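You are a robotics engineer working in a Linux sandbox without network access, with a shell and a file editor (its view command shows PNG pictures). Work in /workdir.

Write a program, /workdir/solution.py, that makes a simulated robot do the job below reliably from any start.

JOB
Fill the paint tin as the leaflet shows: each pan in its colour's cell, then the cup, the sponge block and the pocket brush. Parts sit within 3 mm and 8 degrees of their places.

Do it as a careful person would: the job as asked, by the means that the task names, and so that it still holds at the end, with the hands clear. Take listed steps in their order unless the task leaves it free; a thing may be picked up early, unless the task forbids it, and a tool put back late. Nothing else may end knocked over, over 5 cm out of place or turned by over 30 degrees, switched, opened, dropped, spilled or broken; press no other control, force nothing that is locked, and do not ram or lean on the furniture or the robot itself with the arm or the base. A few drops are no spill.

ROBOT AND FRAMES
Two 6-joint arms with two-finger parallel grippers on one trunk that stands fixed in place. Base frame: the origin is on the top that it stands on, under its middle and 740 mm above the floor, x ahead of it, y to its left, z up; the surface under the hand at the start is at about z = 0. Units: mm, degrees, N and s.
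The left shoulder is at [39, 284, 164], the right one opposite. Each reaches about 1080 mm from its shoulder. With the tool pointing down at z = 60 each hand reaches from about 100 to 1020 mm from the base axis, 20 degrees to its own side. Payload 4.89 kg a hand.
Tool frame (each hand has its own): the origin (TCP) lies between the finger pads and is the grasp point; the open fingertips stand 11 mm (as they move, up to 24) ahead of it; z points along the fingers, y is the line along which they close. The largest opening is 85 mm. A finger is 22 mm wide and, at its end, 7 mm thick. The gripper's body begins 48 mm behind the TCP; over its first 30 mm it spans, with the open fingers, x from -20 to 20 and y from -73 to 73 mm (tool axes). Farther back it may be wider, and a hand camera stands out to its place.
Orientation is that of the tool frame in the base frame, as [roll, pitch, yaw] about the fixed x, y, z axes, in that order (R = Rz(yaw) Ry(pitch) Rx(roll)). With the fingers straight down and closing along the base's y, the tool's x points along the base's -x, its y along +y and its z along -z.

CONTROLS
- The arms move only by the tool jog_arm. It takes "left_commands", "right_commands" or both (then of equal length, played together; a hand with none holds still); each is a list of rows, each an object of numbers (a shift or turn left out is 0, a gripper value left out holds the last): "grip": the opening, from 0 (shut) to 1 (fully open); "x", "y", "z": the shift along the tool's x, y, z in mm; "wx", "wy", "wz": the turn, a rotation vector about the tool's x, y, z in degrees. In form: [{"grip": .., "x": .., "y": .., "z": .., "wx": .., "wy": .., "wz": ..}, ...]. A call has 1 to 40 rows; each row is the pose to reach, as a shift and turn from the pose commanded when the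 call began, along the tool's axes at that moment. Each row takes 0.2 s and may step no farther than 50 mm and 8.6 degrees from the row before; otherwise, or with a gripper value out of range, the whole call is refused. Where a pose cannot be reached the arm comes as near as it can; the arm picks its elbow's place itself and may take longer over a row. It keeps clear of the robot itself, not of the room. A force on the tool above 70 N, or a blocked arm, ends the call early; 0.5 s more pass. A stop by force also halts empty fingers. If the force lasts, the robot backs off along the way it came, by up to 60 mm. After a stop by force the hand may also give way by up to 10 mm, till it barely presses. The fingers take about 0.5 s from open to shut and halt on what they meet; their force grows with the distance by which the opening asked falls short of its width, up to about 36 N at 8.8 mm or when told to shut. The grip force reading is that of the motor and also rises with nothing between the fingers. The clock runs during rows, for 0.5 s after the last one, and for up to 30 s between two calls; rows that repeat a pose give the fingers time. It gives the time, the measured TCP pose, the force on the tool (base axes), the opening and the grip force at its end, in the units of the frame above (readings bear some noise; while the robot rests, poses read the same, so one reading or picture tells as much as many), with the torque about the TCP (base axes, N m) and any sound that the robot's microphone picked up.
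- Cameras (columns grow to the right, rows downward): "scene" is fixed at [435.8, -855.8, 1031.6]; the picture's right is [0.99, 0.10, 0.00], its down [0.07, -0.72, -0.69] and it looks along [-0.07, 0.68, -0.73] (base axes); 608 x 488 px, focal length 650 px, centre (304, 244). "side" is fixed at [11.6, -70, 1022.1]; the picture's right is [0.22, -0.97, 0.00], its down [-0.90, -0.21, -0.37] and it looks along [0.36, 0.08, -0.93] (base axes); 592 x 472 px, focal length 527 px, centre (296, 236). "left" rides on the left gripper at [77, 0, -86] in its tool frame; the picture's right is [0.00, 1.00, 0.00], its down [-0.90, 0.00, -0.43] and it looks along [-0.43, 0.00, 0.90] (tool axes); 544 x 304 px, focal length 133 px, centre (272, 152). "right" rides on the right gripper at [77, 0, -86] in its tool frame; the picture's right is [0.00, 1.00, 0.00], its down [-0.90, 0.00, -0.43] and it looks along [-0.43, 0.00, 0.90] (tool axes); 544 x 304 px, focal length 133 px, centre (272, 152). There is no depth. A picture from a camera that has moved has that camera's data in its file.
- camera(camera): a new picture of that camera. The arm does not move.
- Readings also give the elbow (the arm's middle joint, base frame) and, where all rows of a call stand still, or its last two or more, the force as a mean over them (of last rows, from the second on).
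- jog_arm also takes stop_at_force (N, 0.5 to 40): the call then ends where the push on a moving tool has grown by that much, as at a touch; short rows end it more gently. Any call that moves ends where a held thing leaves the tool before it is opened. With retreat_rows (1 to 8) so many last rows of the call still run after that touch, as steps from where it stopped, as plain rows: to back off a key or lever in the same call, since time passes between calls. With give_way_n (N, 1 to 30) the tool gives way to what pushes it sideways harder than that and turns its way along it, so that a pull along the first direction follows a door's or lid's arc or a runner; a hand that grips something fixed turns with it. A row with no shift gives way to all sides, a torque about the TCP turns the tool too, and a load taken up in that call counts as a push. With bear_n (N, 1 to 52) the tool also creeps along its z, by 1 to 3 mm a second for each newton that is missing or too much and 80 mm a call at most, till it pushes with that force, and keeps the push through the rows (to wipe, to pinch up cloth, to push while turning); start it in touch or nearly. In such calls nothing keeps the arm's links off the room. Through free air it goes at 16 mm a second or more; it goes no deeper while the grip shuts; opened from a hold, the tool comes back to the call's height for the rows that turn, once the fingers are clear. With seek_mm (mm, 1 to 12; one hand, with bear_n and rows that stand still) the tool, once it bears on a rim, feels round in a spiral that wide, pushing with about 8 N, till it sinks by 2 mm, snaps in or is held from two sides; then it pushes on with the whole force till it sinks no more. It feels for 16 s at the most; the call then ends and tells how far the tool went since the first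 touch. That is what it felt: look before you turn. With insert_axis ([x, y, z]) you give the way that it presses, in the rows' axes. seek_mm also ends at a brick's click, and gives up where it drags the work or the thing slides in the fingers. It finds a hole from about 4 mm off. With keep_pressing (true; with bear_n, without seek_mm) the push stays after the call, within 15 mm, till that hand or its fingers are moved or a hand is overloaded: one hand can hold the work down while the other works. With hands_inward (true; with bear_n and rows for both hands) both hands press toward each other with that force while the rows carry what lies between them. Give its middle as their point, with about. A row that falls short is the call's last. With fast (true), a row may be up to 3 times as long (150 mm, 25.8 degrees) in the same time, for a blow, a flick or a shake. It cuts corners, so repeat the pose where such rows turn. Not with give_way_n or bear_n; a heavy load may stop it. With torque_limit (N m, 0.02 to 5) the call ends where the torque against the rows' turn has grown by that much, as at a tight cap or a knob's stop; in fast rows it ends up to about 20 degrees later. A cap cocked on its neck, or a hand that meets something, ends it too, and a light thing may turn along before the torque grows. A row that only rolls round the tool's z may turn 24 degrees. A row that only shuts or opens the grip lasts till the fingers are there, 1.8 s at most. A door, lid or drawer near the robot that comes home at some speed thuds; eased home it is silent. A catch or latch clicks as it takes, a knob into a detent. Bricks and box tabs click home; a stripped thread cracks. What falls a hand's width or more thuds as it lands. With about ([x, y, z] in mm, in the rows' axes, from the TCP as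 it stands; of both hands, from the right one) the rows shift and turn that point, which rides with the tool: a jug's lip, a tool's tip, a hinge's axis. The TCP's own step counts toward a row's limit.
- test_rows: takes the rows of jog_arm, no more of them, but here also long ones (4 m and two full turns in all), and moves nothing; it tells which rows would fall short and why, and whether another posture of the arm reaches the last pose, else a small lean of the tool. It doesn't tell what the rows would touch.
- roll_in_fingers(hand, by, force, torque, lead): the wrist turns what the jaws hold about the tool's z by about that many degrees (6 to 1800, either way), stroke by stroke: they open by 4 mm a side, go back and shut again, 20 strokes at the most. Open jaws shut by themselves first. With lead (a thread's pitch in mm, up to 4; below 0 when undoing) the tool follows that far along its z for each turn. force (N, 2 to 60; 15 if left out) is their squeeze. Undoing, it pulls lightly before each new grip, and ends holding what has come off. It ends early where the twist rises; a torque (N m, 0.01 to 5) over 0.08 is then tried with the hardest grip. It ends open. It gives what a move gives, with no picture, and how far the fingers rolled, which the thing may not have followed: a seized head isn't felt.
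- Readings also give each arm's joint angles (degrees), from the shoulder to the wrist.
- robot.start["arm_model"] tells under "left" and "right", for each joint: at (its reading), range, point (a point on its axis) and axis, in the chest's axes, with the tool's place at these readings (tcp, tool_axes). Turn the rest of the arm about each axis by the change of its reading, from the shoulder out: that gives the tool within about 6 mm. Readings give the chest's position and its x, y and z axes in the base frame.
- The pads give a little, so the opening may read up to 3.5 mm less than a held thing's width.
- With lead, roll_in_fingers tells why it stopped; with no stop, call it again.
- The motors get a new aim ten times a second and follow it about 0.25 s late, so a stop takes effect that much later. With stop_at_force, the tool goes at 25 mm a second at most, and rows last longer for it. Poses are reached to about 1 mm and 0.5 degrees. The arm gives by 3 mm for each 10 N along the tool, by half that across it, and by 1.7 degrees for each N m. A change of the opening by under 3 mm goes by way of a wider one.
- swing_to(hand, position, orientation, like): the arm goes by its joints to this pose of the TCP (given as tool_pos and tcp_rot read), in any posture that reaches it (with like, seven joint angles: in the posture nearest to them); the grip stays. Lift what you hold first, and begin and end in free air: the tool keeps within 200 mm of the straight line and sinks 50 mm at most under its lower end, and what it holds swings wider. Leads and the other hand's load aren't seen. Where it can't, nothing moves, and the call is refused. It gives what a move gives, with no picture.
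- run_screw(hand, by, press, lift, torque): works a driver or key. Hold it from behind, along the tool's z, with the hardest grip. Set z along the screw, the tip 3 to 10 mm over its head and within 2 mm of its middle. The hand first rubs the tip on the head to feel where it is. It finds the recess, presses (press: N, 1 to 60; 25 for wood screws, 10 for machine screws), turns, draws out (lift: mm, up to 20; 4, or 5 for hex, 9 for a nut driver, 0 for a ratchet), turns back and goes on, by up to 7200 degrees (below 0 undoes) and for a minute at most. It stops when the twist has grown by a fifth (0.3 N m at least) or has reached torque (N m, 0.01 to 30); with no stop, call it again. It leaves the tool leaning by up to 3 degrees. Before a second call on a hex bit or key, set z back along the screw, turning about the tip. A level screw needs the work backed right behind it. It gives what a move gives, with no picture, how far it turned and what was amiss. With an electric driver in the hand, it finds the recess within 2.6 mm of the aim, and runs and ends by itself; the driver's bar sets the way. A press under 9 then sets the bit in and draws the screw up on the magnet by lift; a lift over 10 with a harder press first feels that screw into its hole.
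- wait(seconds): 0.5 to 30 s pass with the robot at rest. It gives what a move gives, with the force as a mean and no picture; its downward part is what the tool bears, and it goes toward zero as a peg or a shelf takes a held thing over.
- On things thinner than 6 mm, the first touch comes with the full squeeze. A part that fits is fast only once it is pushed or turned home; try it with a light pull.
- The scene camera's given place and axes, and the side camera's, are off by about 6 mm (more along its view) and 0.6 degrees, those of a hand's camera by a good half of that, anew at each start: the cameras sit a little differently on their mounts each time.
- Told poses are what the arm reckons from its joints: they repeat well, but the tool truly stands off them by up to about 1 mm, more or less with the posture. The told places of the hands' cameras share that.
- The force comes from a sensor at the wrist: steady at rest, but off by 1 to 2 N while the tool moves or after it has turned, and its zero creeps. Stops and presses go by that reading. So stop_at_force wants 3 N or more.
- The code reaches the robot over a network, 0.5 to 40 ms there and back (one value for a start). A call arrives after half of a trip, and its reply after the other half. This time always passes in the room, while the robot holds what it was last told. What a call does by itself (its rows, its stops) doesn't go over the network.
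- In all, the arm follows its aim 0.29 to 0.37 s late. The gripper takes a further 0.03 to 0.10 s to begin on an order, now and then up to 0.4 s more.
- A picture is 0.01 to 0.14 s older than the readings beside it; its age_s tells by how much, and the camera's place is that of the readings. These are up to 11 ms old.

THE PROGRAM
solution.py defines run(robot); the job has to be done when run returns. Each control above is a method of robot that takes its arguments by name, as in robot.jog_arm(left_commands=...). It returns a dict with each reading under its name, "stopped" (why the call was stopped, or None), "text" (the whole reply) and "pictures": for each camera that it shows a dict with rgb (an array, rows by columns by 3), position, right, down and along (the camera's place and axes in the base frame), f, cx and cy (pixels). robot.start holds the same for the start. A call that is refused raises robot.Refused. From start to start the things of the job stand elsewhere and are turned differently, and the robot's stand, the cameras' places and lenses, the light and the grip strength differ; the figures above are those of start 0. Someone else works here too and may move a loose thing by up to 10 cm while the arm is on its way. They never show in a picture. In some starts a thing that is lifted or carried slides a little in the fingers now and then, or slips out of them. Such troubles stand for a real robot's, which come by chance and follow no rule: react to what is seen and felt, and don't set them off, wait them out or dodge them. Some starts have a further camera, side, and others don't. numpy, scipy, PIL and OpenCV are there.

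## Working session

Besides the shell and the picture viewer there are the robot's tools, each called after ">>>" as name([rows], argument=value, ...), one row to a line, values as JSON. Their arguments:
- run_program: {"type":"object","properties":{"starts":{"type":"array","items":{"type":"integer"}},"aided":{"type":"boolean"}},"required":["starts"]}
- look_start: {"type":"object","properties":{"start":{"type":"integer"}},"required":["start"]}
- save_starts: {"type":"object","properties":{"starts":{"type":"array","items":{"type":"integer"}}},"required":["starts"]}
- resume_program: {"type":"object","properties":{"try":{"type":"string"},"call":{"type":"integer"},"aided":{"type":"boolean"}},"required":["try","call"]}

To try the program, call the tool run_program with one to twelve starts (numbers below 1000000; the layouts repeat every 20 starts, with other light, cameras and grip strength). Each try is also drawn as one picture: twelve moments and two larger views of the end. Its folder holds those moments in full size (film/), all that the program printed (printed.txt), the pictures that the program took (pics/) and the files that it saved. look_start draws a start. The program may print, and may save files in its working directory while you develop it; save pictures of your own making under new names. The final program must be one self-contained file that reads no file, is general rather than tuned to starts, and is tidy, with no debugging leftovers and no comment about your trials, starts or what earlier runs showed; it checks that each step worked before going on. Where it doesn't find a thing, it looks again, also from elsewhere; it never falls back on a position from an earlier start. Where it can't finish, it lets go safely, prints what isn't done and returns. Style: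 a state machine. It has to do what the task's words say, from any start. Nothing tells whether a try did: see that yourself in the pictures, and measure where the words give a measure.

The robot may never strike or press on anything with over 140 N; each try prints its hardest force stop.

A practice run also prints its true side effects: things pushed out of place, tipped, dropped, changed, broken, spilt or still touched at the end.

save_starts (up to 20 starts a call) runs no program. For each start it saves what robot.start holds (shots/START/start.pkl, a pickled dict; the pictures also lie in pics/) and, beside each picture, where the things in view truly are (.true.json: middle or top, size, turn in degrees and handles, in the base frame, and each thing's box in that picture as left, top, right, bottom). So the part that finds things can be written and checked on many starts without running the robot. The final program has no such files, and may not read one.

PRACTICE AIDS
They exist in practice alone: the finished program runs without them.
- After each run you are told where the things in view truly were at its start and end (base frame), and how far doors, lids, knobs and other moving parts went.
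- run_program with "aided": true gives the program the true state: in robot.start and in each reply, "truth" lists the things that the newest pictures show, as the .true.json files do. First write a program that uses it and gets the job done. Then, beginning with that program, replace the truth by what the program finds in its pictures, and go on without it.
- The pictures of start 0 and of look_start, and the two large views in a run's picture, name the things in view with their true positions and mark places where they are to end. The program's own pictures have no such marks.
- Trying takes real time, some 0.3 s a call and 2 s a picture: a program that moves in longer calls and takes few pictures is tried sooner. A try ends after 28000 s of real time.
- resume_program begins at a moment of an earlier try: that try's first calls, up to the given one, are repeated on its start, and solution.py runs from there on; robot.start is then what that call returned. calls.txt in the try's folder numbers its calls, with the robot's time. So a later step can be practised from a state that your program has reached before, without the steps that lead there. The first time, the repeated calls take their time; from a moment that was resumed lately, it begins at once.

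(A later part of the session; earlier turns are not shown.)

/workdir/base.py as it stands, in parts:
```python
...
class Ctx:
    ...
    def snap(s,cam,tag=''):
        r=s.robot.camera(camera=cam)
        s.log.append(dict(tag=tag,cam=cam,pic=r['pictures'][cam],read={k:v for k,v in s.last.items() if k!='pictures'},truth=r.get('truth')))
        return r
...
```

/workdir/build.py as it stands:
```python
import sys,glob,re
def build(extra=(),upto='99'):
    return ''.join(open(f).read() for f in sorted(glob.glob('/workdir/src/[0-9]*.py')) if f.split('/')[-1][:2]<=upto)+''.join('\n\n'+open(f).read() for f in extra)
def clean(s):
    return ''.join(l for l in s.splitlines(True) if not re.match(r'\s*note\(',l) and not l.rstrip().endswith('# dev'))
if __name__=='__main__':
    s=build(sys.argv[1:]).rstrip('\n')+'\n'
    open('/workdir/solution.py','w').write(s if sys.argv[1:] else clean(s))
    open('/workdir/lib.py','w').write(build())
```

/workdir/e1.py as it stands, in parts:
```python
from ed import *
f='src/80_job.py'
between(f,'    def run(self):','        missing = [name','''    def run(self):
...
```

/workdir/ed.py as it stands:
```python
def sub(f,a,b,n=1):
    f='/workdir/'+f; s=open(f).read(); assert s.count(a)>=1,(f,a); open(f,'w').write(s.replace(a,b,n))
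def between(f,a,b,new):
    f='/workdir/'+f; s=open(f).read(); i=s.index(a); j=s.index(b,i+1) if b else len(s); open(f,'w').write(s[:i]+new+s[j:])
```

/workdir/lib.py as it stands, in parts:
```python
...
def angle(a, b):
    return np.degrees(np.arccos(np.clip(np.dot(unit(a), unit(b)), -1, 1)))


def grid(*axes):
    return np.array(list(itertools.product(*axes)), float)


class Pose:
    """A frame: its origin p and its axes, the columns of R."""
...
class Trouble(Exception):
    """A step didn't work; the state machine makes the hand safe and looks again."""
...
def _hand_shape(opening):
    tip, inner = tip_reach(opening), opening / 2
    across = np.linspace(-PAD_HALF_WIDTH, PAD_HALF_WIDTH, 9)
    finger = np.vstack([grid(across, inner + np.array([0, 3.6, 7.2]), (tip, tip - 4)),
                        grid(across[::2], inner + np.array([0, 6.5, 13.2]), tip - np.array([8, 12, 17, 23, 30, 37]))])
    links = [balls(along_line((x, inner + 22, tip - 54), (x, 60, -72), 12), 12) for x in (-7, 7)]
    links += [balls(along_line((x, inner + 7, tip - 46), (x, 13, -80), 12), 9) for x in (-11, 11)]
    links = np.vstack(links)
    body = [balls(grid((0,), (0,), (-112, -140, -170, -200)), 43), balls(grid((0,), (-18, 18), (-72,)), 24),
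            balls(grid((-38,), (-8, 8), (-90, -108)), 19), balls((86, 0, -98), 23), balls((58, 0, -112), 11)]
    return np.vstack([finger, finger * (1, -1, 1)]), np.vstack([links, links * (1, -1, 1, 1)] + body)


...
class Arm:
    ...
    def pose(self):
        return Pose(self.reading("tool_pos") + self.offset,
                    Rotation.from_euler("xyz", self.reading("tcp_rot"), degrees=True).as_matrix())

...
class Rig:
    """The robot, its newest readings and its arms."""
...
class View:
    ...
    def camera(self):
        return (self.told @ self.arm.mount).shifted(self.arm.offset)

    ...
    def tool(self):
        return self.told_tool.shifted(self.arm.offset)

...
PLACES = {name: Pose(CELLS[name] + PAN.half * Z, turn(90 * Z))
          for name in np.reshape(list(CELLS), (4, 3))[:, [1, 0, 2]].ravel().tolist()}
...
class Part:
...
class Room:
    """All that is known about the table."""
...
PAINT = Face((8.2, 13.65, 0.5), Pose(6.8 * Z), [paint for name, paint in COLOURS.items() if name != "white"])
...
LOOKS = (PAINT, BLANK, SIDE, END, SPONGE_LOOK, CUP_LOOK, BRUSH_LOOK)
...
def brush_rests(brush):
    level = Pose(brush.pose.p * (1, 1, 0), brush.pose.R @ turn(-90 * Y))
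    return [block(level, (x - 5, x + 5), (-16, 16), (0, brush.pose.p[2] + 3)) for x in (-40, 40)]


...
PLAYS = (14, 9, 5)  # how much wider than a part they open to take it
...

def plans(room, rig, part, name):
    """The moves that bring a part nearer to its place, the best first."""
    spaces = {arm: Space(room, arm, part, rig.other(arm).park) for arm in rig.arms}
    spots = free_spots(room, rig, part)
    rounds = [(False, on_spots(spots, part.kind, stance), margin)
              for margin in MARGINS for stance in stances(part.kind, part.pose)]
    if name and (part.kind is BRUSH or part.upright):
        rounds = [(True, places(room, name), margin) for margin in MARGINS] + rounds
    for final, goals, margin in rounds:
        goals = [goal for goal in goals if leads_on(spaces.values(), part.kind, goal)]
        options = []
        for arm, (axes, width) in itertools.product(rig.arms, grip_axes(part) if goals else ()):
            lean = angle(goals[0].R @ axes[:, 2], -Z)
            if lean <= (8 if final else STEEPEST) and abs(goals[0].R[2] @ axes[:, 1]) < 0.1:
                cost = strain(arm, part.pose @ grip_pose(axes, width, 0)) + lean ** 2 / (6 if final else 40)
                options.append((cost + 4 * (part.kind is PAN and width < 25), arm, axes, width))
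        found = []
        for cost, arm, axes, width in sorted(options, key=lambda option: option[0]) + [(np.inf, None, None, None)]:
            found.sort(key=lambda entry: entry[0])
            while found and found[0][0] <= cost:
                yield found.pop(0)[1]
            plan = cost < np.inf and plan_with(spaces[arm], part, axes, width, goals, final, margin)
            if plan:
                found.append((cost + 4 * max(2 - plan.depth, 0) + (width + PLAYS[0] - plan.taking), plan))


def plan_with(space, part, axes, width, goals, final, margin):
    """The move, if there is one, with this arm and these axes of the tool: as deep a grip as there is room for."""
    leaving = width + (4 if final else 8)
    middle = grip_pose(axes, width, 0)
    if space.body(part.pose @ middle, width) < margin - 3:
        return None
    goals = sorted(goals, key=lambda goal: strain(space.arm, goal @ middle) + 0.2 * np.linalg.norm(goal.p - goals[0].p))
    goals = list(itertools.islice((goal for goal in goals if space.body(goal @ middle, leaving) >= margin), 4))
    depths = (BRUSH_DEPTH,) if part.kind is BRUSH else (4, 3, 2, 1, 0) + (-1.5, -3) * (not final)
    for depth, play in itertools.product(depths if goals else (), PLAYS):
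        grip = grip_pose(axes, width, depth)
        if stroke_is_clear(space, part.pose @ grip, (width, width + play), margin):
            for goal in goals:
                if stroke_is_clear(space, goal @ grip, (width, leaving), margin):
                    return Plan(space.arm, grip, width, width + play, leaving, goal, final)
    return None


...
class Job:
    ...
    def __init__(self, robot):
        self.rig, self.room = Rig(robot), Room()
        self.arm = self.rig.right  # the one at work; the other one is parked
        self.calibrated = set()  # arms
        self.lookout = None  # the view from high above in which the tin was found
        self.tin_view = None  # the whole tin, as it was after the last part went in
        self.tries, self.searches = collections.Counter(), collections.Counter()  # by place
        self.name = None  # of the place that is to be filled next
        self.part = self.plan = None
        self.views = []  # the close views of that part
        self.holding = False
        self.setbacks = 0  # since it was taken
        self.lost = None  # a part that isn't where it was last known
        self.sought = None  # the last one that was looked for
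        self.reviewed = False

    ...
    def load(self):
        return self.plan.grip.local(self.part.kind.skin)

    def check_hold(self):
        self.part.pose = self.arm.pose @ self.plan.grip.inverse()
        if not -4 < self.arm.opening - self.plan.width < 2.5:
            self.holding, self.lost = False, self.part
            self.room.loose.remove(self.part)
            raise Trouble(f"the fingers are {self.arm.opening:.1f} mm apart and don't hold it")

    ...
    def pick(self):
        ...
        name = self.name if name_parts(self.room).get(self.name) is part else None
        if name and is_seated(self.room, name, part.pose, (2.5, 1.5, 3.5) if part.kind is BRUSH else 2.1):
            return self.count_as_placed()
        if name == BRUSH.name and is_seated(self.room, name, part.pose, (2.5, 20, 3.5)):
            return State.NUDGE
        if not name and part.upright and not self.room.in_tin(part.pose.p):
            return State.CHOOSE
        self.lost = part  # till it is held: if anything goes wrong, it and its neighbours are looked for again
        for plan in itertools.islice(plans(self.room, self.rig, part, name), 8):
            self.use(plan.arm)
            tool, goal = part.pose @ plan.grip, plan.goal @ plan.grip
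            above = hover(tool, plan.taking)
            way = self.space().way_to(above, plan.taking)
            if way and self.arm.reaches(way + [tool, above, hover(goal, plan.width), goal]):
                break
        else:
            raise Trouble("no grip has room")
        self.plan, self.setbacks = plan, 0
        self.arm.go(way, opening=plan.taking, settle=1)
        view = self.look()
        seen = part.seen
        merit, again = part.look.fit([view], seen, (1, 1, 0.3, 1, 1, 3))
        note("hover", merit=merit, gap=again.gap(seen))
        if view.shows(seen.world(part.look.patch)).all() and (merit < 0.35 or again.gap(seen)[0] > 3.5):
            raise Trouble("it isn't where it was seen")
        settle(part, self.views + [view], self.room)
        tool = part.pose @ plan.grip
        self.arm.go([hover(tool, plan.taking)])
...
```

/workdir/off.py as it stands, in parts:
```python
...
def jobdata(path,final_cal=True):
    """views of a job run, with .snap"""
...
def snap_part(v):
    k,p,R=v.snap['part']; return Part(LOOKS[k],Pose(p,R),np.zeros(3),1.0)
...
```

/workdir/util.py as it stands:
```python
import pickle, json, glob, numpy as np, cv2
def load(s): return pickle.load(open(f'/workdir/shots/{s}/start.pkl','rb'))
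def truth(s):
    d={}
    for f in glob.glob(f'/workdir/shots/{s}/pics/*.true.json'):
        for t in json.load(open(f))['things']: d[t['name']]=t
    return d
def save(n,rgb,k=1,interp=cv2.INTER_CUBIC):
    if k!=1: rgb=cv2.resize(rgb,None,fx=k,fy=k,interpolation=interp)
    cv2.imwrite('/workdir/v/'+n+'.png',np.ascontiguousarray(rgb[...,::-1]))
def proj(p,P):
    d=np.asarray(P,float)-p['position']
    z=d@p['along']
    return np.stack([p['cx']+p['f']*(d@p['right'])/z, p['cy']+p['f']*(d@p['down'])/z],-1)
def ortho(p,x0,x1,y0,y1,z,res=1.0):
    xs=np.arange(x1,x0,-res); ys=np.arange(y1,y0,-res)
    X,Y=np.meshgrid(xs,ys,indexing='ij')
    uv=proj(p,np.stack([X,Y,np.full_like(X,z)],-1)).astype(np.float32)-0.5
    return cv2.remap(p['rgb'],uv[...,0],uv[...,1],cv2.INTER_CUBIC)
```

View /workdir/v/a.png

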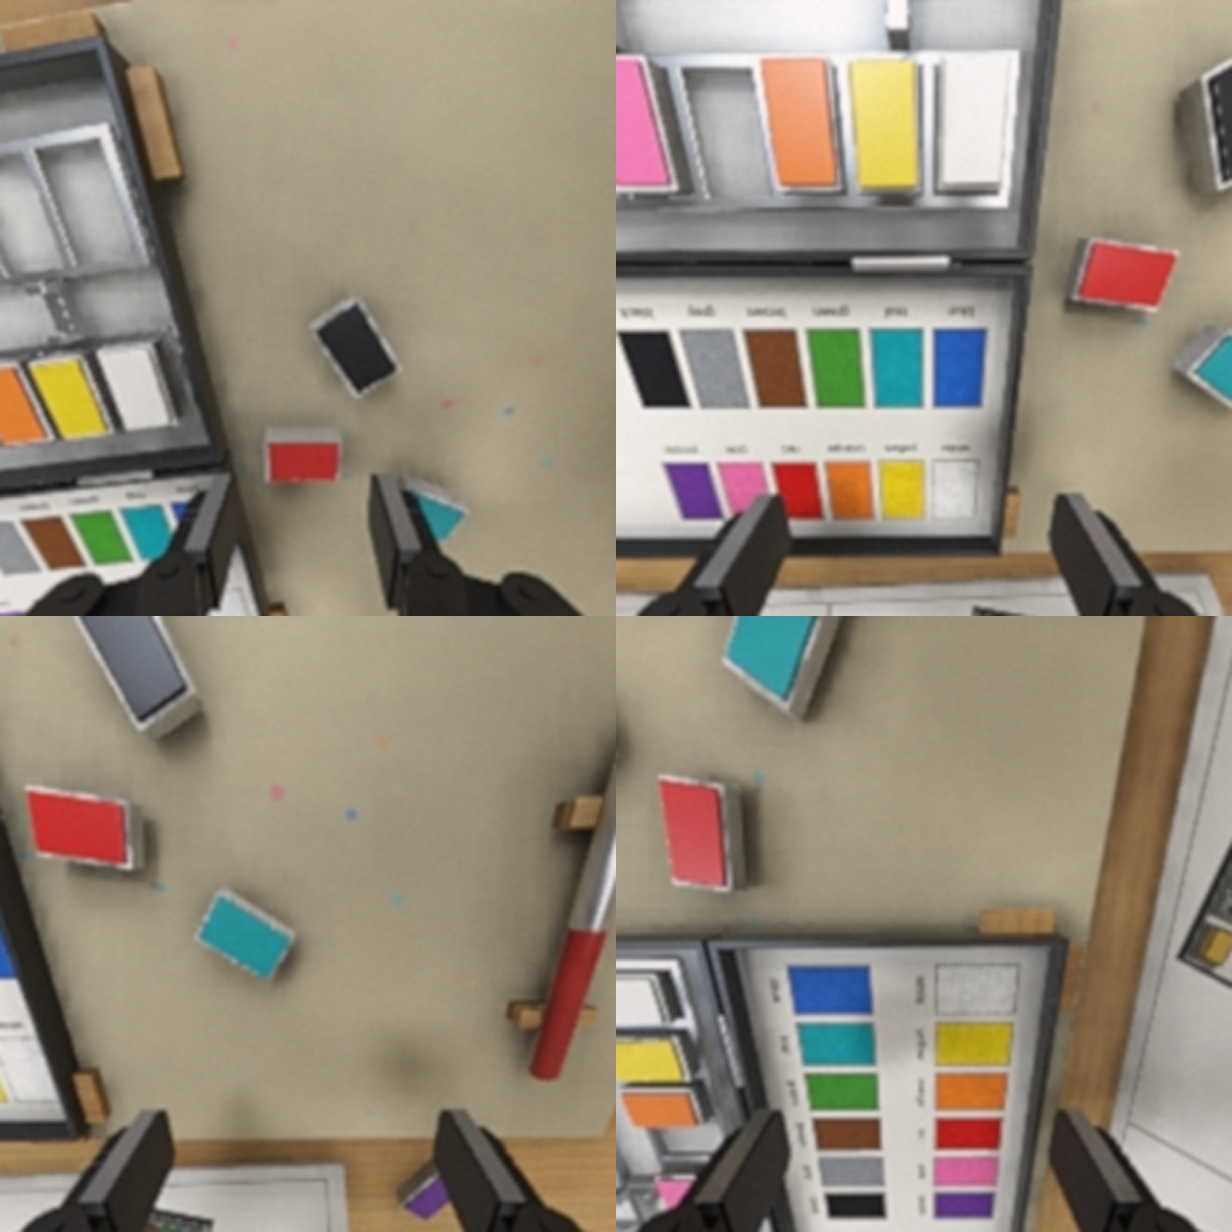

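```bash
cd /workdir && awk '{print $1,$2,$4}' runs/023_start201/calls.txt | sed -n 378,386p; cat > solution.py <<'E'
import numpy as np
def show(tag, r):
    print(tag, r["time_s"], r["left_tool_pos"], r["left_tcp_rot"], r["left_opening"], r["left_ft_force"], r["left_moment"], (r["stopped"] or "")[:40])
def run(robot):
    r = robot.start
    show("start", r)
    for i in range(3):
        r = robot.jog_arm(left_commands=[{"z": 2.0*k} for k in range(1,6)], stop_at_force=4)
        show("down", r)
        if r["stopped"]: break
    r = robot.jog_arm(left_commands=[{"z": 0.0}] * 4, bear_n=8)
    show("bear", r)
    r = robot.camera(camera="left")
    r = robot.camera(camera="scene")
    for t in r.get("truth") or []:
        if t["name"] in ("paint tin", "red paint pan"): print(t)
E
```

```text
378 410.5 test_rows
379 410.6 test_rows
380 413.8 jog_arm
381 413.8 camera
382 414.8 jog_arm
383 416.2 jog_arm
384 417.9 jog_arm
385 419.1 jog_arm
386 419.2 test_rows
```

>>> resume_program(try="023_start201", call=383, aided=true)

```text
start 201: the program ran to its end; ended at 419 s after 4 calls; force stops 0; side effects: tin lid is still touched; picture: runs/024_start201/film.png
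truly, at the start (base frame, mm): white paint pan middle [268.0, -170.0, 17.0], turned -120.0 degrees; yellow paint pan middle [479.0, 282.0, 17.0], turned -174.0 degrees; orange paint pan middle [193.0, -161.0, 10.0], turned 10.0 degrees; red paint pan middle [359.0, 140.0, 17.0], turned -8.0 degrees; pink paint pan middle [491.0, -358.0, 17.0], turned -24.0 degrees; purple paint pan middle [531.0, 278.0, 8.0], turned -126.0 degrees; blue paint pan middle [431.0, -198.0, 17.0], turned -2.0 degrees; teal paint pan middle [393.0, 189.0, 17.0], turned -32.0 degrees; green paint pan middle [239.0, -241.0, 17.0], turned 12.0 degrees; brown paint pan middle [426.0, 399.0, 8.0], turned 143.0 degrees; grey paint pan middle [493.0, -238.0, 17.0], turned -38.0 degrees; black paint pan middle [317.0, 165.0, 17.0], turned -63.0 degrees; small water cup middle [350.0, -301.0, 20.0], turned -21.0 degrees; sponge block middle [338.0, -194.0, 18.0], turned 120.0 degrees; pocket brush middle [390.0, 309.0, 23.0], turned 90.0 degrees; leaflet middle [621.0, 24.0, 133.0], turned -87.0 degrees
truly, at the end (base frame, mm): white paint pan middle [320.0, 87.0, 21.0], turned -90.0 degrees; yellow paint pan middle [320.0, 62.0, 21.0], turned -89.0 degrees; orange paint pan middle [320.0, 39.0, 21.0], turned -90.0 degrees; red paint pan middle [359.0, 140.0, 17.0], turned -8.0 degrees; pink paint pan middle [319.0, -10.0, 21.0], turned 90.0 degrees; purple paint pan middle [531.0, 278.0, 8.0], turned -126.0 degrees; blue paint pan middle [431.0, -198.0, 17.0], turned -2.0 degrees; teal paint pan middle [393.0, 189.0, 17.0], turned -32.0 degrees; green paint pan middle [239.0, -241.0, 17.0], turned 12.0 degrees; brown paint pan middle [426.0, 399.0, 8.0], turned 143.0 degrees; grey paint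 pan middle [493.0, -238.0, 17.0], turned -38.0 degrees; black paint pan middle [317.0, 165.0, 17.0], turned -63.0 degrees; small water cup middle [350.0, -301.0, 20.0], turned -21.0 degrees; sponge block middle [338.0, -194.0, 18.0], turned 120.0 degrees; pocket brush middle [390.0, 309.0, 23.0], turned 90.0 degrees; cream work board middle [355.0, 0.0, 11.0], turned -90.0 degrees
truly, parts that move: paint tin lid turns from 0 (shut) to 180 (open) degrees: 180 at the start, 180 to 180 on the way, 180 at the end
start 416.2 [360.0, 140.0, 48.7] [-179.9, 0.2, 172.3] 44.4 [0.1, 0.1, 0.1] [-0.03, 0.02, 0.02] 
down 417.8 [359.9, 139.9, 41.9] [-179.9, 0.1, 172.3] 44.4 [-0.1, 0.6, 0.8] [-0.07, -0.03, 0.01] stopped in row 5 (left hand): the force 
bear 419.2 [360.0, 139.8, 41.7] [-179.6, 0.2, 172.2] 44.4 [-1.7, 1.7, 6.2] [-0.17, 0.04, -0.05] 
{'name': 'red paint pan', 'centre': [359.0, 140.0, 17.0], 'size': [19.0, 30.0, 15.0], 'yaw': -8.0, 'tilt': 0, 'foot_top_z': [9.0, 24.0]}
```

```bash
cd /workdir && cat > solution.py <<'E'
import numpy as np
from scipy.spatial.transform import Rotation as Ro
def run(robot):
    st = [robot.start]
    def goto(p, n=2, grip=None, yaw=180, **kw):
        r = st[0]
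        R = Ro.from_euler("xyz", r["left_tcp_rot"], degrees=True); G = Ro.from_euler("xyz", [180, 0, yaw], degrees=True)
        d = R.inv().apply(np.array(p) - r["left_tool_pos"]); w = (R.inv() * G).as_rotvec(degrees=True)
        rows = [dict(zip(("x", "y", "z", "wx", "wy", "wz"), (np.r_[d, w] * min(k / n, 1)).tolist())) for k in range(1, n + 2)]
        if grip: rows = [dict(x, grip=grip / 85) for x in rows]
        st[0] = robot.jog_arm(left_commands=rows, **kw); return st[0]
    goto([360, 140, 80])
    for opening, reach in ((44, 21.9), (32, 23.3)):
        goto([440, 140, 80], 4, grip=opening); goto([440, 140, 80], 2)
        r = goto([440, 160, 50]); r = goto([440, 160, 26], 12, stop_at_force=3)
        print("mat", opening, r["left_opening"], r["left_tool_pos"], round(r["left_tool_pos"][2] - reach, 1))
        goto([440, 160, 58])
        for gap in (3, 6, 7, 8, 9, 10, 11, 12, 13, 14, 15, 16.5):
            y = 108 + gap + opening / 2
            goto([440, y, 56]); goto([440, y, 53], 1)
            r = goto([440, y, 33], 10, stop_at_force=3)
            p = r["left_tool_pos"]
            print(gap, round(p[1] - r["left_opening"] / 2 - 108, 1), "tip below rim", round(24.85 - (p[2] - reach), 1), r["left_ft_force"], bool(r["stopped"]))
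            goto([440, y, 56])
E
```

```text
(no output)
```

>>> resume_program(try="023_start201", call=383, aided=true)

```text
start 201: the program ran to its end; ended at 572 s after 107 calls; force stops 0; side effects: none; picture: runs/025_start201/film.png
truly, at the start (base frame, mm): white paint pan middle [268.0, -170.0, 17.0], turned -120.0 degrees; yellow paint pan middle [479.0, 282.0, 17.0], turned -174.0 degrees; orange paint pan middle [193.0, -161.0, 10.0], turned 10.0 degrees; red paint pan middle [359.0, 140.0, 17.0], turned -8.0 degrees; pink paint pan middle [491.0, -358.0, 17.0], turned -24.0 degrees; purple paint pan middle [531.0, 278.0, 8.0], turned -126.0 degrees; blue paint pan middle [431.0, -198.0, 17.0], turned -2.0 degrees; teal paint pan middle [393.0, 189.0, 17.0], turned -32.0 degrees; green paint pan middle [239.0, -241.0, 17.0], turned 12.0 degrees; brown paint pan middle [426.0, 399.0, 8.0], turned 143.0 degrees; grey paint pan middle [493.0, -238.0, 17.0], turned -38.0 degrees; black paint pan middle [317.0, 165.0, 17.0], turned -63.0 degrees; small water cup middle [350.0, -301.0, 20.0], turned -21.0 degrees; sponge block middle [338.0, -194.0, 18.0], turned 120.0 degrees; pocket brush middle [390.0, 309.0, 23.0], turned 90.0 degrees; leaflet middle [621.0, 24.0, 133.0], turned -87.0 degrees
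truly, at the end (base frame, mm): white paint pan middle [320.0, 86.0, 21.0], turned -90.0 degrees; yellow paint pan middle [320.0, 62.0, 21.0], turned -89.0 degrees; orange paint pan middle [320.0, 38.0, 21.0], turned -90.0 degrees; red paint pan middle [359.0, 140.0, 17.0], turned -8.0 degrees; pink paint pan middle [319.0, -10.0, 21.0], turned 90.0 degrees; purple paint pan middle [531.0, 278.0, 8.0], turned -126.0 degrees; blue paint pan middle [431.0, -198.0, 17.0], turned -2.0 degrees; teal paint pan middle [393.0, 189.0, 17.0], turned -32.0 degrees; green paint pan middle [239.0, -241.0, 17.0], turned 12.0 degrees; brown paint pan middle [426.0, 399.0, 8.0], turned 143.0 degrees; grey paint pan middle [493.0, -238.0, 17.0], turned -38.0 degrees; black paint pan middle [317.0, 165.0, 17.0], turned -63.0 degrees; small water cup middle [350.0, -301.0, 20.0], turned -21.0 degrees; sponge block middle [338.0, -194.0, 18.0], turned 120.0 degrees; pocket brush middle [390.0, 309.0, 23.0], turned 90.0 degrees; paint tin lid middle [419.0, 0.0, 13.0], turned to 180.0 degrees (shut 0.0, open 180.0)
truly, parts that move: paint tin lid turns from 0 (shut) to 180 (open) degrees: 180 at the start, 180 to 180 on the way, 180 at the end
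mat 44 44.4 [439.8, 159.8, 31.6] 9.7
3 2.8 tip below rim -0.8 [-0.1, 1.1, 1.1] True
6 5.9 tip below rim 5.0 [0.1, 2.0, 0.9] True
7 6.9 tip below rim 4.6 [-0.3, 0.4, 1.2] True
8 7.6 tip below rim 4.6 [-0.3, 0.6, 1.1] True
9 8.7 tip below rim 4.9 [-0.4, -0.4, 1.3] True
10 10.6 tip below rim 5.1 [0.0, 0.8, 1.0] True
11 10.7 tip below rim 4.5 [-0.1, 0.3, 0.9] True
12 12.2 tip below rim 7.8 [-0.4, 0.8, -0.3] True
13 12.6 tip below rim 9.4 [0.7, 1.3, -0.3] True
14 13.9 tip below rim 14.0 [-0.4, 0.2, 0.5] False
15 14.8 tip below rim 13.9 [-0.2, 0.2, 0.3] False
16.5 15.9 tip below rim 13.0 [0.1, 0.0, 0.3] False
mat 32 32.5 [439.8, 159.6, 33.1] 9.8
3 3.5 tip below rim -0.8 [-0.1, 0.0, 1.1] True
6 6.3 tip below rim 4.2 [0.0, 1.3, 0.8] True
7 6.7 tip below rim 4.4 [-0.3, -0.1, 1.2] True
8 7.8 tip below rim 4.9 [-0.2, 0.1, 1.1] True
9 8.7 tip below rim 4.8 [0.2, 0.7, 1.5] True
10 10.4 tip below rim 5.1 [-0.2, -0.5, 1.2] True
11 10.7 tip below rim 4.9 [-0.8, 0.1, 0.6] True
12 12.6 tip below rim 8.9 [0.0, 1.9, 0.6] True
13 12.9 tip below rim 13.7 [0.1, 0.6, -0.5] True
14 13.1 tip below rim 14.9 [-0.3, 0.0, 0.5] True
15 14.6 tip below rim 14.9 [-0.1, 0.1, 0.3] True
16.5 16.2 tip below rim 15.2 [0.0, 0.5, 0.7] True
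```

```bash
cd /workdir && cp -r src src_023 && cp lib.py lib_old.py && python3 - <<'E'
from ed import *
sub('src/20_arm.py','''    finger = np.vstack([grid(across, inner + np.array([0, 3.6, 7.2]), (tip, tip - 4)),
''','''    finger = np.vstack([grid(across, inner + np.array([0, 3.6, 7.2]), (tip, tip - 4)),
                        grid(across, inner + np.array([9.5, 11.7]), (tip - 5.5,)),
''')
sub('src/70_grips.py','''def plans(room, rig, part, name):
    """The moves that bring a part nearer to its place, the best first."""''','''def plans(room, rig, part, name, failed):
    """The moves that bring a part nearer to its place, the best first. failed lists the closing directions of grips
    that didn't work: each time, the fingers open less along that direction, till it is given up."""''')
sub('src/70_grips.py','''            plan = cost < np.inf and plan_with(spaces[arm], part, axes, width, goals, final, margin)
            if plan:
                found.append((cost + 4 * max(2 - plan.depth, 0) + (width + PLAYS[0] - plan.taking), plan))
''','''            if cost < np.inf:
                plays = PLAYS[sum(abs(closing @ part.pose.R @ axes[:, 1]) > 0.9 for closing in failed):]
                plan = plan_with(spaces[arm], part, axes, width, plays, goals, final, margin)
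                if plan:
                    found.append((cost + 4 * max(2 - plan.depth, 0) + (width + PLAYS[0] - plan.taking), plan))
''')
sub('src/70_grips.py','def plan_with(space, part, axes, width, goals, final, margin):','def plan_with(space, part, axes, width, plays, goals, final, margin):')
sub('src/70_grips.py','(depths if goals else (), PLAYS)','(depths if goals else (), plays)')
sub('src/80_job.py','''        self.holding = False
        self.setbacks''','''        self.failed = []  # the closing directions of the grips that were tried since one last held
        self.holding = False
        self.setbacks''')
sub('src/80_job.py','plans(self.room, self.rig, part, name), 8)','plans(self.room, self.rig, part, name, self.failed), 8)')
sub('src/80_job.py','''        else:
            raise Trouble("no grip has room")
        self.plan, self.setbacks = plan, 0
''','''        else:
            self.failed = []
            raise Trouble("no grip has room")
        self.plan, self.setbacks = plan, 0
        self.failed.append(tool.R[:, 1])
''')
E
grep -n "self.holding, self.lost = True, None" -A6 src/80_job.py
```

```text
328:        self.holding, self.lost = True, None
329-        self.check_hold()
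330-        note("gripped", slip=slip)
331-        return State.CARRY
332-
333-    def carry(self):
334-        plan, load = self.plan, self.load()
```

```bash
cd /workdir && python3 - <<'E'
from ed import *
sub('src/80_job.py','''        self.holding, self.lost = True, None
        self.check_hold()
''','''        self.holding, self.lost = True, None
        self.check_hold()
        self.failed = []
''')
E
python3 build.py && cat > t33.py <<'E'
import sys, importlib, pickle, numpy as np, itertools, glob
import lib, lib_old
from util import load
class FR:
    class Refused(Exception): pass
    def __init__(s,start): s.start=start
def first(L,D,s,e,name):
    rig=L.Rig(FR(load(s%20))); room=L.Room(); sn=e['snap']
    room.tin=L.Pose(*sn['tin']); room.leaflet=L.Pose(*sn['leaflet'])
    for n in sn['placed']:
        look=L.CUP_LOOK if n=='cup' else L.SPONGE_LOOK if n=='sponge block' else L.PAINT
        room.placed[n]=L.Part(look,room.tin@L.PLACES[n],np.zeros(3),1)
    k,p,R=sn['part']; part=L.Part(L.LOOKS[k],L.Pose(p,R),np.zeros(3),1); part.flat=min(part.tilt,abs(part.tilt-90),180-part.tilt)<0.5 and k!=6
    room.loose=[part]
    if k==6: room.rests=L.brush_rests(part)
    L.note=lambda *a,**k:None
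    args=(room,rig,part,name)+(([],) if L is lib else ())
    pl=next(L.plans(*args),None)
    return pl and (pl.arm.side,pl.final,float(pl.width),round(float(pl.depth),1),float(pl.taking-pl.width),round(float(L.angle((part.pose@pl.grip).R[:,2],-L.Z))))
for path in sys.argv[1:]:
    s=int(path.split('start')[1]); D=pickle.load(open('runs/'+path+'/log.pkl','rb')); n=0
    for e in D['log']:
        if e['tag']=='pick':
            k,p,R=e['snap']['part']; name=e['snap']['name']
            a=first(lib_old,D,s,e,name); b=first(lib,D,s,e,name); n+=1
            if a!=b: print(path,name,k,np.round(p),a,b)
    print(path,n,flush=True)
E
time python3 t33.py 022_start36 022_start160 017_start15 017_start78 016_start54 016_start48
```

```text
022_start36 purple 0 [388. 136.  16.] ('left', True, 30.0, 0.0, 9.0, 8) ('left', False, 19.0, 4.0, 14.0, 0)
022_start36 grey 0 [ 388. -127.   17.] ('right', False, 30.0, -1.5, 5.0, 8) ('right', False, 30.0, -3.0, 5.0, 8)
022_start36 19
022_start160 20
017_start15 26
017_start78 pink 2 [203. -29.  26.] ('right', False, 15.0, 4.0, 9.0, 4) ('right', False, 15.0, 3.0, 9.0, 4)
017_start78 29
016_start54 red 0 [191. 248.  16.] ('right', True, 30.0, 1.0, 9.0, 0) ('right', True, 30.0, 0.0, 9.0, 0)
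016_start54 blue 0 [370. 230.  16.] ('left', False, 19.0, -3.0, 5.0, 0) ('left', False, 19.0, -3.0, 5.0, 7)
016_start54 21
016_start48 20
real	1m7.297s
user	1m6.701s
sys	0m0.623s
```

```bash
cd /workdir && python3 - <<'E'
import glob,collections
L=collections.defaultdict(list)
for d in sorted(glob.glob('runs/0*_start*')):
    try: n=len(open(d+'/calls.txt').readlines())
    except: continue
    if n>500 and int(d[5:8]) not in (20,21,24,25): L[int(d.split('start')[1])%20].append(d[5:].replace('_start',':'))
for k in range(20): print(k,L[k])
E
python3 build.py dev/log.py
```

```text
0 ['012:0', '018:160', '019:160', '022:160']
1 ['013:21', '023:201']
2 ['013:42', '018:142']
3 ['016:3']
4 []
5 ['012:5']
6 ['011:6', '014:26']
7 ['015:47']
8 ['012:8', '015:28', '016:48', '018:128']
9 ['013:109', '023:229']
10 ['016:30']
11 ['014:51', '023:251']
12 ['012:12']
13 ['018:113']
14 ['015:34', '016:54']
15 ['017:15']
16 ['017:36', '022:36']
17 ['017:57', '023:277']
18 ['017:78', '023:298']
19 ['017:99']
```

>>> run_program(starts=[201], aided=true)

```text
start 201: the program ran to its end; ended at 769 s after 696 calls; force stops 0; side effects: none; picture: runs/026_start201/film.png
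truly, at the start (base frame, mm): white paint pan middle [268.0, -170.0, 17.0], turned -120.0 degrees; yellow paint pan middle [479.0, 282.0, 17.0], turned -174.0 degrees; orange paint pan middle [193.0, -161.0, 10.0], turned 10.0 degrees; red paint pan middle [359.0, 140.0, 17.0], turned -8.0 degrees; pink paint pan middle [491.0, -358.0, 17.0], turned -24.0 degrees; purple paint pan middle [531.0, 278.0, 8.0], turned -126.0 degrees; blue paint pan middle [431.0, -198.0, 17.0], turned -2.0 degrees; teal paint pan middle [393.0, 189.0, 17.0], turned -32.0 degrees; green paint pan middle [239.0, -241.0, 17.0], turned 12.0 degrees; brown paint pan middle [426.0, 399.0, 8.0], turned 143.0 degrees; grey paint pan middle [493.0, -238.0, 17.0], turned -38.0 degrees; black paint pan middle [317.0, 165.0, 17.0], turned -63.0 degrees; small water cup middle [350.0, -301.0, 20.0], turned -21.0 degrees; sponge block middle [338.0, -194.0, 18.0], turned 120.0 degrees; pocket brush middle [390.0, 309.0, 23.0], turned 90.0 degrees; leaflet middle [621.0, 24.0, 133.0], turned -87.0 degrees
truly, at the end (base frame, mm): white paint pan middle [319.0, 87.0, 21.0], turned -90.0 degrees; yellow paint pan middle [320.0, 63.0, 21.0], turned -90.0 degrees; orange paint pan middle [320.0, 39.0, 21.0], turned -90.0 degrees; red paint pan middle [320.0, 15.0, 21.0], turned -90.0 degrees; pink paint pan middle [319.0, -9.0, 21.0], turned 90.0 degrees; purple paint pan middle [320.0, -33.0, 21.0], turned 90.0 degrees; blue paint pan middle [261.0, 87.0, 21.0], turned 90.0 degrees; teal paint pan middle [261.0, 63.0, 21.0], turned -90.0 degrees; green paint pan middle [261.0, 38.0, 21.0], turned 90.0 degrees; brown paint pan middle [262.0, 15.0, 21.0], turned 90.0 degrees; grey paint pan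 middle [261.0, -9.0, 21.0], turned -90.0 degrees; black paint pan middle [262.0, -34.0, 21.0], turned -90.0 degrees; small water cup middle [322.0, -77.0, 24.0], turned 55.0 degrees; sponge block middle [260.0, -77.0, 22.0], turned -90.0 degrees; pocket brush middle [291.0, 27.0, 27.0], turned 0.0 degrees; leaflet middle [621.0, 24.0, 133.0], turned -87.0 degrees
truly, parts that move: paint tin lid turns from 0 (shut) to 180 (open) degrees: 180 at the start, 180 to 180 on the way, 180 at the end
The tin is filled.
cpu 58 time 768 pics 161 tries 21
```

```bash
cd /workdir; python3 an.py 026 | grep -v "INSPECT\|paint side"; python3 build.py && cat > t34.py <<'E'
from off import *
import lib, lib_old
rig,room,views=jobdata('026_start201')
v=[v for v in views if v.tag=='pick' and v.snap['name']=='red'][0]
rig.readings=v.read
for a in rig.arms: a.aim=a.pose
room.tin=Pose(*v.snap['tin'])
for n in v.snap['placed']: room.placed[n]=Part(PAINT,room.tin@PLACES[n],np.zeros(3),1)
part=snap_part(v); part.flat=True; room.loose=[part]
lib._hand_shape=lib_old._hand_shape
failed=[]
for i in range(8):
    pl=next(plans(room,rig,part,'red',failed),None)
    if not pl: print('none'); failed=[]; continue
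    tool=part.pose@pl.grip; failed.append(tool.R[:,1]); print(pl.arm.side,pl.final,pl.width,pl.taking,round(pl.depth,1),tool.R[:,1].round(2))
E
python3 t34.py; awk 'length>120' solution.py | wc -l; grep -n "note(\|# dev\|truth\|pickle\|open(" solution.py; python3 -c "import solution"; cp solution.py clean_027.py
```

```text
== 026_start201
  plan right final=False w=30.0 depth=3.6 lean=0 look2 flat=True tilt=90 m=1.03
  [40] hover merit=0.8 gap=[2.48,1.31]
  plan right final=False w=30.0 depth=-3.4 lean=45 look2 flat=True tilt=90 m=0.92
  [50] peer rims=[3.08,0.91,2.3,2.]
  [52] insert shift=[-0.51,-0.06,0.] height=3.2 seen=True true white  d=[-0.5,0.3,-0.3] tilt=1/0 yaw=-90.0
  [52] press height=-0.3 moved=[0.33,0.,-0.3] true white  d=[-0.5,0.4,-0.8] tilt=0/0 yaw=-90.0
  [58] lifted  true orange d=[-0.7,0.,2.8] tilt=0/0 yaw=-180.0
  [59] insert shift=[0.07,-0.12,0.] height=5.6 seen=True true orange d=[-1.2,0.2,2.1] tilt=1/0 yaw=-90.0
  [59] press height=2.5 moved=[-0.07,-0.31,2.5] true orange d=[-1.2,0.2,2.] tilt=0/0 yaw=-90.0
  [59] seek height=2.7 moved=[1.23,0.59,2.7] true orange d=[-0.6,0.4,2.2] tilt=0/1 yaw=-90.0
  plan right final=False w=30.0 depth=4.5 lean=2 look0 flat=False tilt=2 m=0.85
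  [84] insert shift=[-0.28,-0.38,0.] height=2.9 seen=True true purple d=[0.6,1.1,-0.5] tilt=0/0 yaw=90.0
  [84] press height=0.8 moved=[0.09,-0.39,0.8] true purple d=[0.5,1.,0.4] tilt=0/0 yaw=90.0
  [98] insert shift=[-0.75,-0.19,0.] height=2.6 seen=True true blue p d=[0.,0.3,-0.9] tilt=0/0 yaw=90.0
  [98] press height=-0.5 moved=[0.81,-0.38,-0.5] true blue p d=[-0.2,0.2,-1.] tilt=0/0 yaw=90.0
  [110] inspected look0 m=0.81 true grey p d=[-0.4,0.,-0.8] tilt=0/8
  plan right final=False w=30.0 depth=3.9 lean=7 look0 flat=True tilt=0 m=0.81
  [116] insert shift=[0.,0.,0.] height=0.2 seen=False true grey p d=[0.6,-0.2,-0.3] tilt=0/0 yaw=-90.0
  [138] check merit=0.48 gap=[0.21,0.59] unlike=0.02 true small  d=[0.5,0.3,0.] tilt=0/0 yaw=55.0
758s REVIEW None look6 [290.,27.,27.] tilt90 m0.87
left True 30.0 44.0 0.0 [ 0.13  0.99 -0.  ]
left True 30.0 39.0 0.0 [ 0.13  0.99 -0.  ]
left True 30.0 35.0 1.0 [ 0.13  0.99 -0.  ]
left False 19.0 33.0 4.0 [ 0.99 -0.13  0.  ]
left False 19.0 28.0 4.0 [ 0.99 -0.13  0.  ]
left False 19.0 24.0 4.0 [ 0.99 -0.13  0.  ]
none
left True 30.0 44.0 0.0 [ 0.13  0.99 -0.  ]
0
```

>>> run_program(starts=[304,325,352,366,387], aided=false)

```text
start 304: the program ran to its end; ended at 720 s after 665 calls; force stops 0; side effects: none; picture: runs/027_start304/film.png
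truly, at the start (base frame, mm): white paint pan middle [205.0, -56.0, 17.0], turned -45.0 degrees; yellow paint pan middle [221.0, 319.0, 17.0], turned -179.0 degrees; orange paint pan middle [497.0, -208.0, 8.0], turned 13.0 degrees; red paint pan middle [196.0, 381.0, 17.0], turned -152.0 degrees; pink paint pan middle [318.0, -306.0, 8.0], turned 175.0 degrees; purple paint pan middle [397.0, 321.0, 17.0], turned -94.0 degrees; blue paint pan middle [275.0, -268.0, 14.0], turned 146.0 degrees; teal paint pan middle [445.0, 476.0, 8.0], turned 174.0 degrees; green paint pan middle [211.0, -208.0, 17.0], turned 24.0 degrees; brown paint pan middle [333.0, 515.0, 8.0], turned -58.0 degrees; grey paint pan middle [281.0, -59.0, 17.0], turned -146.0 degrees; black paint pan middle [374.0, 273.0, 17.0], turned 36.0 degrees; small water cup middle [369.0, -95.0, 20.0], turned 165.0 degrees; sponge block middle [333.0, -235.0, 18.0], turned 76.0 degrees; pocket brush middle [340.0, 409.0, 23.0], turned 90.0 degrees; leaflet middle [558.0, 140.0, 133.0], turned -90.0 degrees
truly, at the end (base frame, mm): white paint pan middle [270.0, 187.0, 21.0], turned -90.0 degrees; yellow paint pan middle [270.0, 163.0, 21.0], turned -90.0 degrees; orange paint pan middle [270.0, 139.0, 21.0], turned 90.0 degrees; red paint pan middle [270.0, 115.0, 21.0], turned -90.0 degrees; pink paint pan middle [270.0, 90.0, 21.0], turned 90.0 degrees; purple paint pan middle [270.0, 67.0, 21.0], turned 90.0 degrees; blue paint pan middle [212.0, 187.0, 21.0], turned -90.0 degrees; teal paint pan middle [212.0, 163.0, 21.0], turned 90.0 degrees; green paint pan middle [212.0, 139.0, 21.0], turned 90.0 degrees; brown paint pan middle [212.0, 115.0, 21.0], turned 90.0 degrees; grey paint pan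 middle [212.0, 91.0, 21.0], turned -90.0 degrees; black paint pan middle [212.0, 67.0, 21.0], turned -90.0 degrees; small water cup middle [272.0, 23.0, 24.0], turned -150.0 degrees; sponge block middle [210.0, 23.0, 22.0], turned 91.0 degrees; pocket brush middle [241.0, 127.0, 27.0], turned 0.0 degrees; leaflet middle [558.0, 140.0, 133.0], turned -90.0 degrees
truly, parts that move: paint tin lid turns from 0 (shut) to 180 (open) degrees: 180 at the start, 180 to 180 on the way, 180 at the end
The tin is filled.

start 325: the program ran to its end; ended at 994 s after 868 calls; force stops 0; side effects: none; picture: runs/027_start325/film.png
truly, at the start (base frame, mm): white paint pan middle [284.0, -330.0, 10.0], turned -62.0 degrees; yellow paint pan middle [258.0, 344.0, 17.0], turned 71.0 degrees; orange paint pan middle [559.0, -220.0, 8.0], turned 23.0 degrees; red paint pan middle [456.0, 294.0, 17.0], turned 73.0 degrees; pink paint pan middle [243.0, -112.0, 17.0], turned 134.0 degrees; purple paint pan middle [340.0, 400.0, 17.0], turned -98.0 degrees; blue paint pan middle [210.0, -200.0, 15.0], turned -69.0 degrees; teal paint pan middle [292.0, 266.0, 17.0], turned 135.0 degrees; green paint pan middle [408.0, -388.0, 8.0], turned 134.0 degrees; brown paint pan middle [276.0, 187.0, 17.0], turned -175.0 degrees; grey paint pan middle [401.0, -210.0, 17.0], turned -78.0 degrees; black paint pan middle [310.0, 316.0, 17.0], turned 100.0 degrees; small water cup middle [468.0, -181.0, 20.0], turned 32.0 degrees; sponge block middle [490.0, -100.0, 18.0], turned -150.0 degrees; pocket brush middle [390.0, 359.0, 23.0], turned 90.0 degrees; leaflet middle [630.0, 41.0, 133.0], turned -89.0 degrees
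truly, at the end (base frame, mm): white paint pan middle [320.0, 135.0, 21.0], turned -90.0 degrees; yellow paint pan middle [320.0, 110.0, 21.0], turned 90.0 degrees; orange paint pan middle [321.0, 87.0, 21.0], turned 90.0 degrees; red paint pan middle [320.0, 62.0, 21.0], turned -90.0 degrees; pink paint pan middle [320.0, 39.0, 21.0], turned 90.0 degrees; purple paint pan middle [320.0, 14.0, 21.0], turned 90.0 degrees; blue paint pan middle [262.0, 135.0, 21.0], turned -90.0 degrees; teal paint pan middle [262.0, 110.0, 21.0], turned 90.0 degrees; green paint pan middle [262.0, 87.0, 21.0], turned -90.0 degrees; brown paint pan middle [263.0, 62.0, 21.0], turned -90.0 degrees; grey paint pan middle [262.0, 39.0, 21.0], turned -90.0 degrees; black paint pan middle [263.0, 15.0, 21.0], turned 90.0 degrees; small water cup middle [323.0, -29.0, 24.0], turned 113.0 degrees; sponge block middle [261.0, -30.0, 22.0], turned -90.0 degrees; pocket brush middle [292.0, 74.0, 27.0], turned 0.0 degrees; leaflet middle [630.0, 41.0, 133.0], turned -89.0 degrees
truly, parts that move: paint tin lid turns from 0 (shut) to 180 (open) degrees: 180 at the start, 180 to 180 on the way, 180 at the end
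pick (white): it isn't where it was seen
carry (white): no clear way with it in the hand
carry (white): no clear way with it in the hand
carry (white): the fingers are 20.1 mm apart and don't hold it
The tin is filled.

start 352: the program ran to its end; ended at 845 s after 744 calls; force stops 0; side effects: none; picture: runs/027_start352/film.png
truly, at the start (base frame, mm): white paint pan middle [304.0, -318.0, 17.0], turned 103.0 degrees; yellow paint pan middle [515.0, 258.0, 8.0], turned 85.0 degrees; orange paint pan middle [351.0, -303.0, 17.0], turned 113.0 degrees; red paint pan middle [404.0, 200.0, 17.0], turned 161.0 degrees; pink paint pan middle [229.0, -258.0, 17.0], turned 93.0 degrees; purple paint pan middle [199.0, 144.0, 17.0], turned 145.0 degrees; blue paint pan middle [441.0, -259.0, 17.0], turned -171.0 degrees; teal paint pan middle [475.0, 352.0, 8.0], turned -78.0 degrees; green paint pan middle [209.0, -335.0, 17.0], turned 1.0 degrees; brown paint pan middle [306.0, 355.0, 17.0], turned -58.0 degrees; grey paint pan middle [156.0, -207.0, 13.0], turned 92.0 degrees; black paint pan middle [188.0, 241.0, 17.0], turned 142.0 degrees; small water cup middle [529.0, -248.0, 11.0], turned -61.0 degrees; sponge block middle [401.0, -372.0, 14.0], turned 169.0 degrees; pocket brush middle [340.0, 309.0, 23.0], turned 90.0 degrees; leaflet middle [570.0, 0.0, 133.0], turned -90.0 degrees
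truly, at the end (base frame, mm): white paint pan middle [269.0, 85.0, 21.0], turned -90.0 degrees; yellow paint pan middle [269.0, 61.0, 21.0], turned 90.0 degrees; orange paint pan middle [269.0, 37.0, 21.0], turned -90.0 degrees; red paint pan middle [269.0, 13.0, 21.0], turned 90.0 degrees; pink paint pan middle [269.0, -10.0, 21.0], turned -90.0 degrees; purple paint pan middle [269.0, -34.0, 21.0], turned 90.0 degrees; blue paint pan middle [211.0, 86.0, 21.0], turned -90.0 degrees; teal paint pan middle [212.0, 61.0, 21.0], turned -90.0 degrees; green paint pan middle [211.0, 37.0, 21.0], turned 90.0 degrees; brown paint pan middle [211.0, 13.0, 21.0], turned -90.0 degrees; grey paint pan middle [212.0, -11.0, 21.0], turned 90.0 degrees; black paint pan middle [211.0, -34.0, 21.0], turned -90.0 degrees; small water cup middle [271.0, -79.0, 24.0], turned 122.0 degrees; sponge block middle [209.0, -79.0, 22.0], turned 90.0 degrees; pocket brush middle [241.0, 26.0, 28.0], turned 0.0 degrees; leaflet middle [570.0, 0.0, 133.0], turned -90.0 degrees
truly, parts that move: paint tin lid turns from 0 (shut) to 180 (open) degrees: 180 at the start, 180 to 180 on the way, 180 at the end
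The tin is filled.

start 366: the program ran to its end; ended at 761 s after 652 calls; force stops 0; side effects: none; picture: runs/027_start366/film.png
truly, at the start (base frame, mm): white paint pan middle [423.0, -168.0, 17.0], turned 153.0 degrees; yellow paint pan middle [222.0, 271.0, 17.0], turned 150.0 degrees; orange paint pan middle [242.0, -97.0, 17.0], turned -37.0 degrees; red paint pan middle [281.0, 396.0, 17.0], turned -79.0 degrees; pink paint pan middle [531.0, -201.0, 8.0], turned 21.0 degrees; purple paint pan middle [316.0, 485.0, 8.0], turned 107.0 degrees; blue paint pan middle [482.0, -258.0, 17.0], turned 66.0 degrees; teal paint pan middle [270.0, 282.0, 17.0], turned -118.0 degrees; green paint pan middle [263.0, -167.0, 17.0], turned 98.0 degrees; brown paint pan middle [344.0, 350.0, 17.0], turned 97.0 degrees; grey paint pan middle [371.0, -287.0, 8.0], turned -153.0 degrees; black paint pan middle [327.0, 248.0, 17.0], turned -8.0 degrees; small water cup middle [494.0, -72.0, 20.0], turned -91.0 degrees; sponge block middle [400.0, -79.0, 18.0], turned -81.0 degrees; pocket brush middle [390.0, 409.0, 23.0], turned 90.0 degrees; leaflet middle [624.0, 92.0, 133.0], turned -90.0 degrees
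truly, at the end (base frame, mm): white paint pan middle [320.0, 186.0, 21.0], turned -90.0 degrees; yellow paint pan middle [320.0, 162.0, 21.0], turned 90.0 degrees; orange paint pan middle [320.0, 138.0, 21.0], turned 90.0 degrees; red paint pan middle [320.0, 114.0, 21.0], turned 90.0 degrees; pink paint pan middle [320.0, 89.0, 21.0], turned 90.0 degrees; purple paint pan middle [320.0, 66.0, 21.0], turned -90.0 degrees; blue paint pan middle [263.0, 185.0, 21.0], turned 90.0 degrees; teal paint pan middle [262.0, 161.0, 21.0], turned -90.0 degrees; green paint pan middle [262.0, 137.0, 21.0], turned 90.0 degrees; brown paint pan middle [262.0, 113.0, 21.0], turned -90.0 degrees; grey paint pan middle [262.0, 89.0, 21.0], turned -90.0 degrees; black paint pan middle [262.0, 66.0, 21.0], turned -90.0 degrees; small water cup middle [323.0, 21.0, 24.0], turned -20.0 degrees; sponge block middle [261.0, 21.0, 22.0], turned -90.0 degrees; pocket brush middle [291.0, 125.0, 27.0], turned 0.0 degrees; leaflet middle [624.0, 92.0, 133.0], turned -90.0 degrees
truly, parts that move: paint tin lid turns from 0 (shut) to 180 (open) degrees: 180 at the start, 180 to 180 on the way, 180 at the end
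The tin is filled.

start 387: the program ran to its end; ended at 1129 s after 989 calls; force stops 0; side effects: none; picture: runs/027_start387/film.png
truly, at the start (base frame, mm): white paint pan middle [193.0, -371.0, 17.0], turned 132.0 degrees; yellow paint pan middle [484.0, 170.0, 8.0], turned -26.0 degrees; orange paint pan middle [192.0, -316.0, 17.0], turned 110.0 degrees; red paint pan middle [365.0, 257.0, 17.0], turned 70.0 degrees; pink paint pan middle [243.0, -421.0, 17.0], turned 121.0 degrees; purple paint pan middle [464.0, -110.0, 10.0], turned 35.0 degrees; blue paint pan middle [305.0, -409.0, 17.0], turned 125.0 degrees; teal paint pan middle [323.0, 130.0, 17.0], turned 81.0 degrees; green paint pan middle [338.0, -472.0, 13.0], turned 137.0 degrees; brown paint pan middle [271.0, 298.0, 8.0], turned -27.0 degrees; grey paint pan middle [388.0, -515.0, 8.0], turned -106.0 degrees; black paint pan middle [181.0, 158.0, 17.0], turned 156.0 degrees; small water cup middle [200.0, -247.0, 20.0], turned -19.0 degrees; sponge block middle [261.0, -259.0, 18.0], turned -144.0 degrees; pocket brush middle [340.0, 209.0, 23.0], turned 90.0 degrees; leaflet middle [570.0, -100.0, 133.0], turned -90.0 degrees
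truly, at the end (base frame, mm): white paint pan middle [270.0, -14.0, 21.0], turned -90.0 degrees; yellow paint pan middle [270.0, -38.0, 21.0], turned -90.0 degrees; orange paint pan middle [270.0, -62.0, 21.0], turned 90.0 degrees; red paint pan middle [270.0, -86.0, 21.0], turned -90.0 degrees; pink paint pan middle [270.0, -110.0, 21.0], turned 90.0 degrees; purple paint pan middle [270.0, -134.0, 21.0], turned -90.0 degrees; blue paint pan middle [212.0, -14.0, 21.0], turned -90.0 degrees; teal paint pan middle [212.0, -39.0, 21.0], turned 90.0 degrees; green paint pan middle [212.0, -62.0, 21.0], turned -90.0 degrees; brown paint pan middle [212.0, -86.0, 21.0], turned -90.0 degrees; grey paint pan middle [212.0, -110.0, 21.0], turned -90.0 degrees; black paint pan middle [212.0, -134.0, 21.0], turned 90.0 degrees; small water cup middle [273.0, -178.0, 24.0], turned 16.0 degrees; sponge block middle [211.0, -178.0, 22.0], turned -90.0 degrees; pocket brush middle [241.0, -74.0, 27.0], turned 0.0 degrees; leaflet middle [570.0, -100.0, 133.0], turned -90.0 degrees
truly, parts that move: paint tin lid turns from 0 (shut) to 180 (open) degrees: 180 at the start, 180 to 180 on the way, 180 at the end
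carry (grey): the fingers are 8.4 mm apart and don't hold it
The tin is filled.
```

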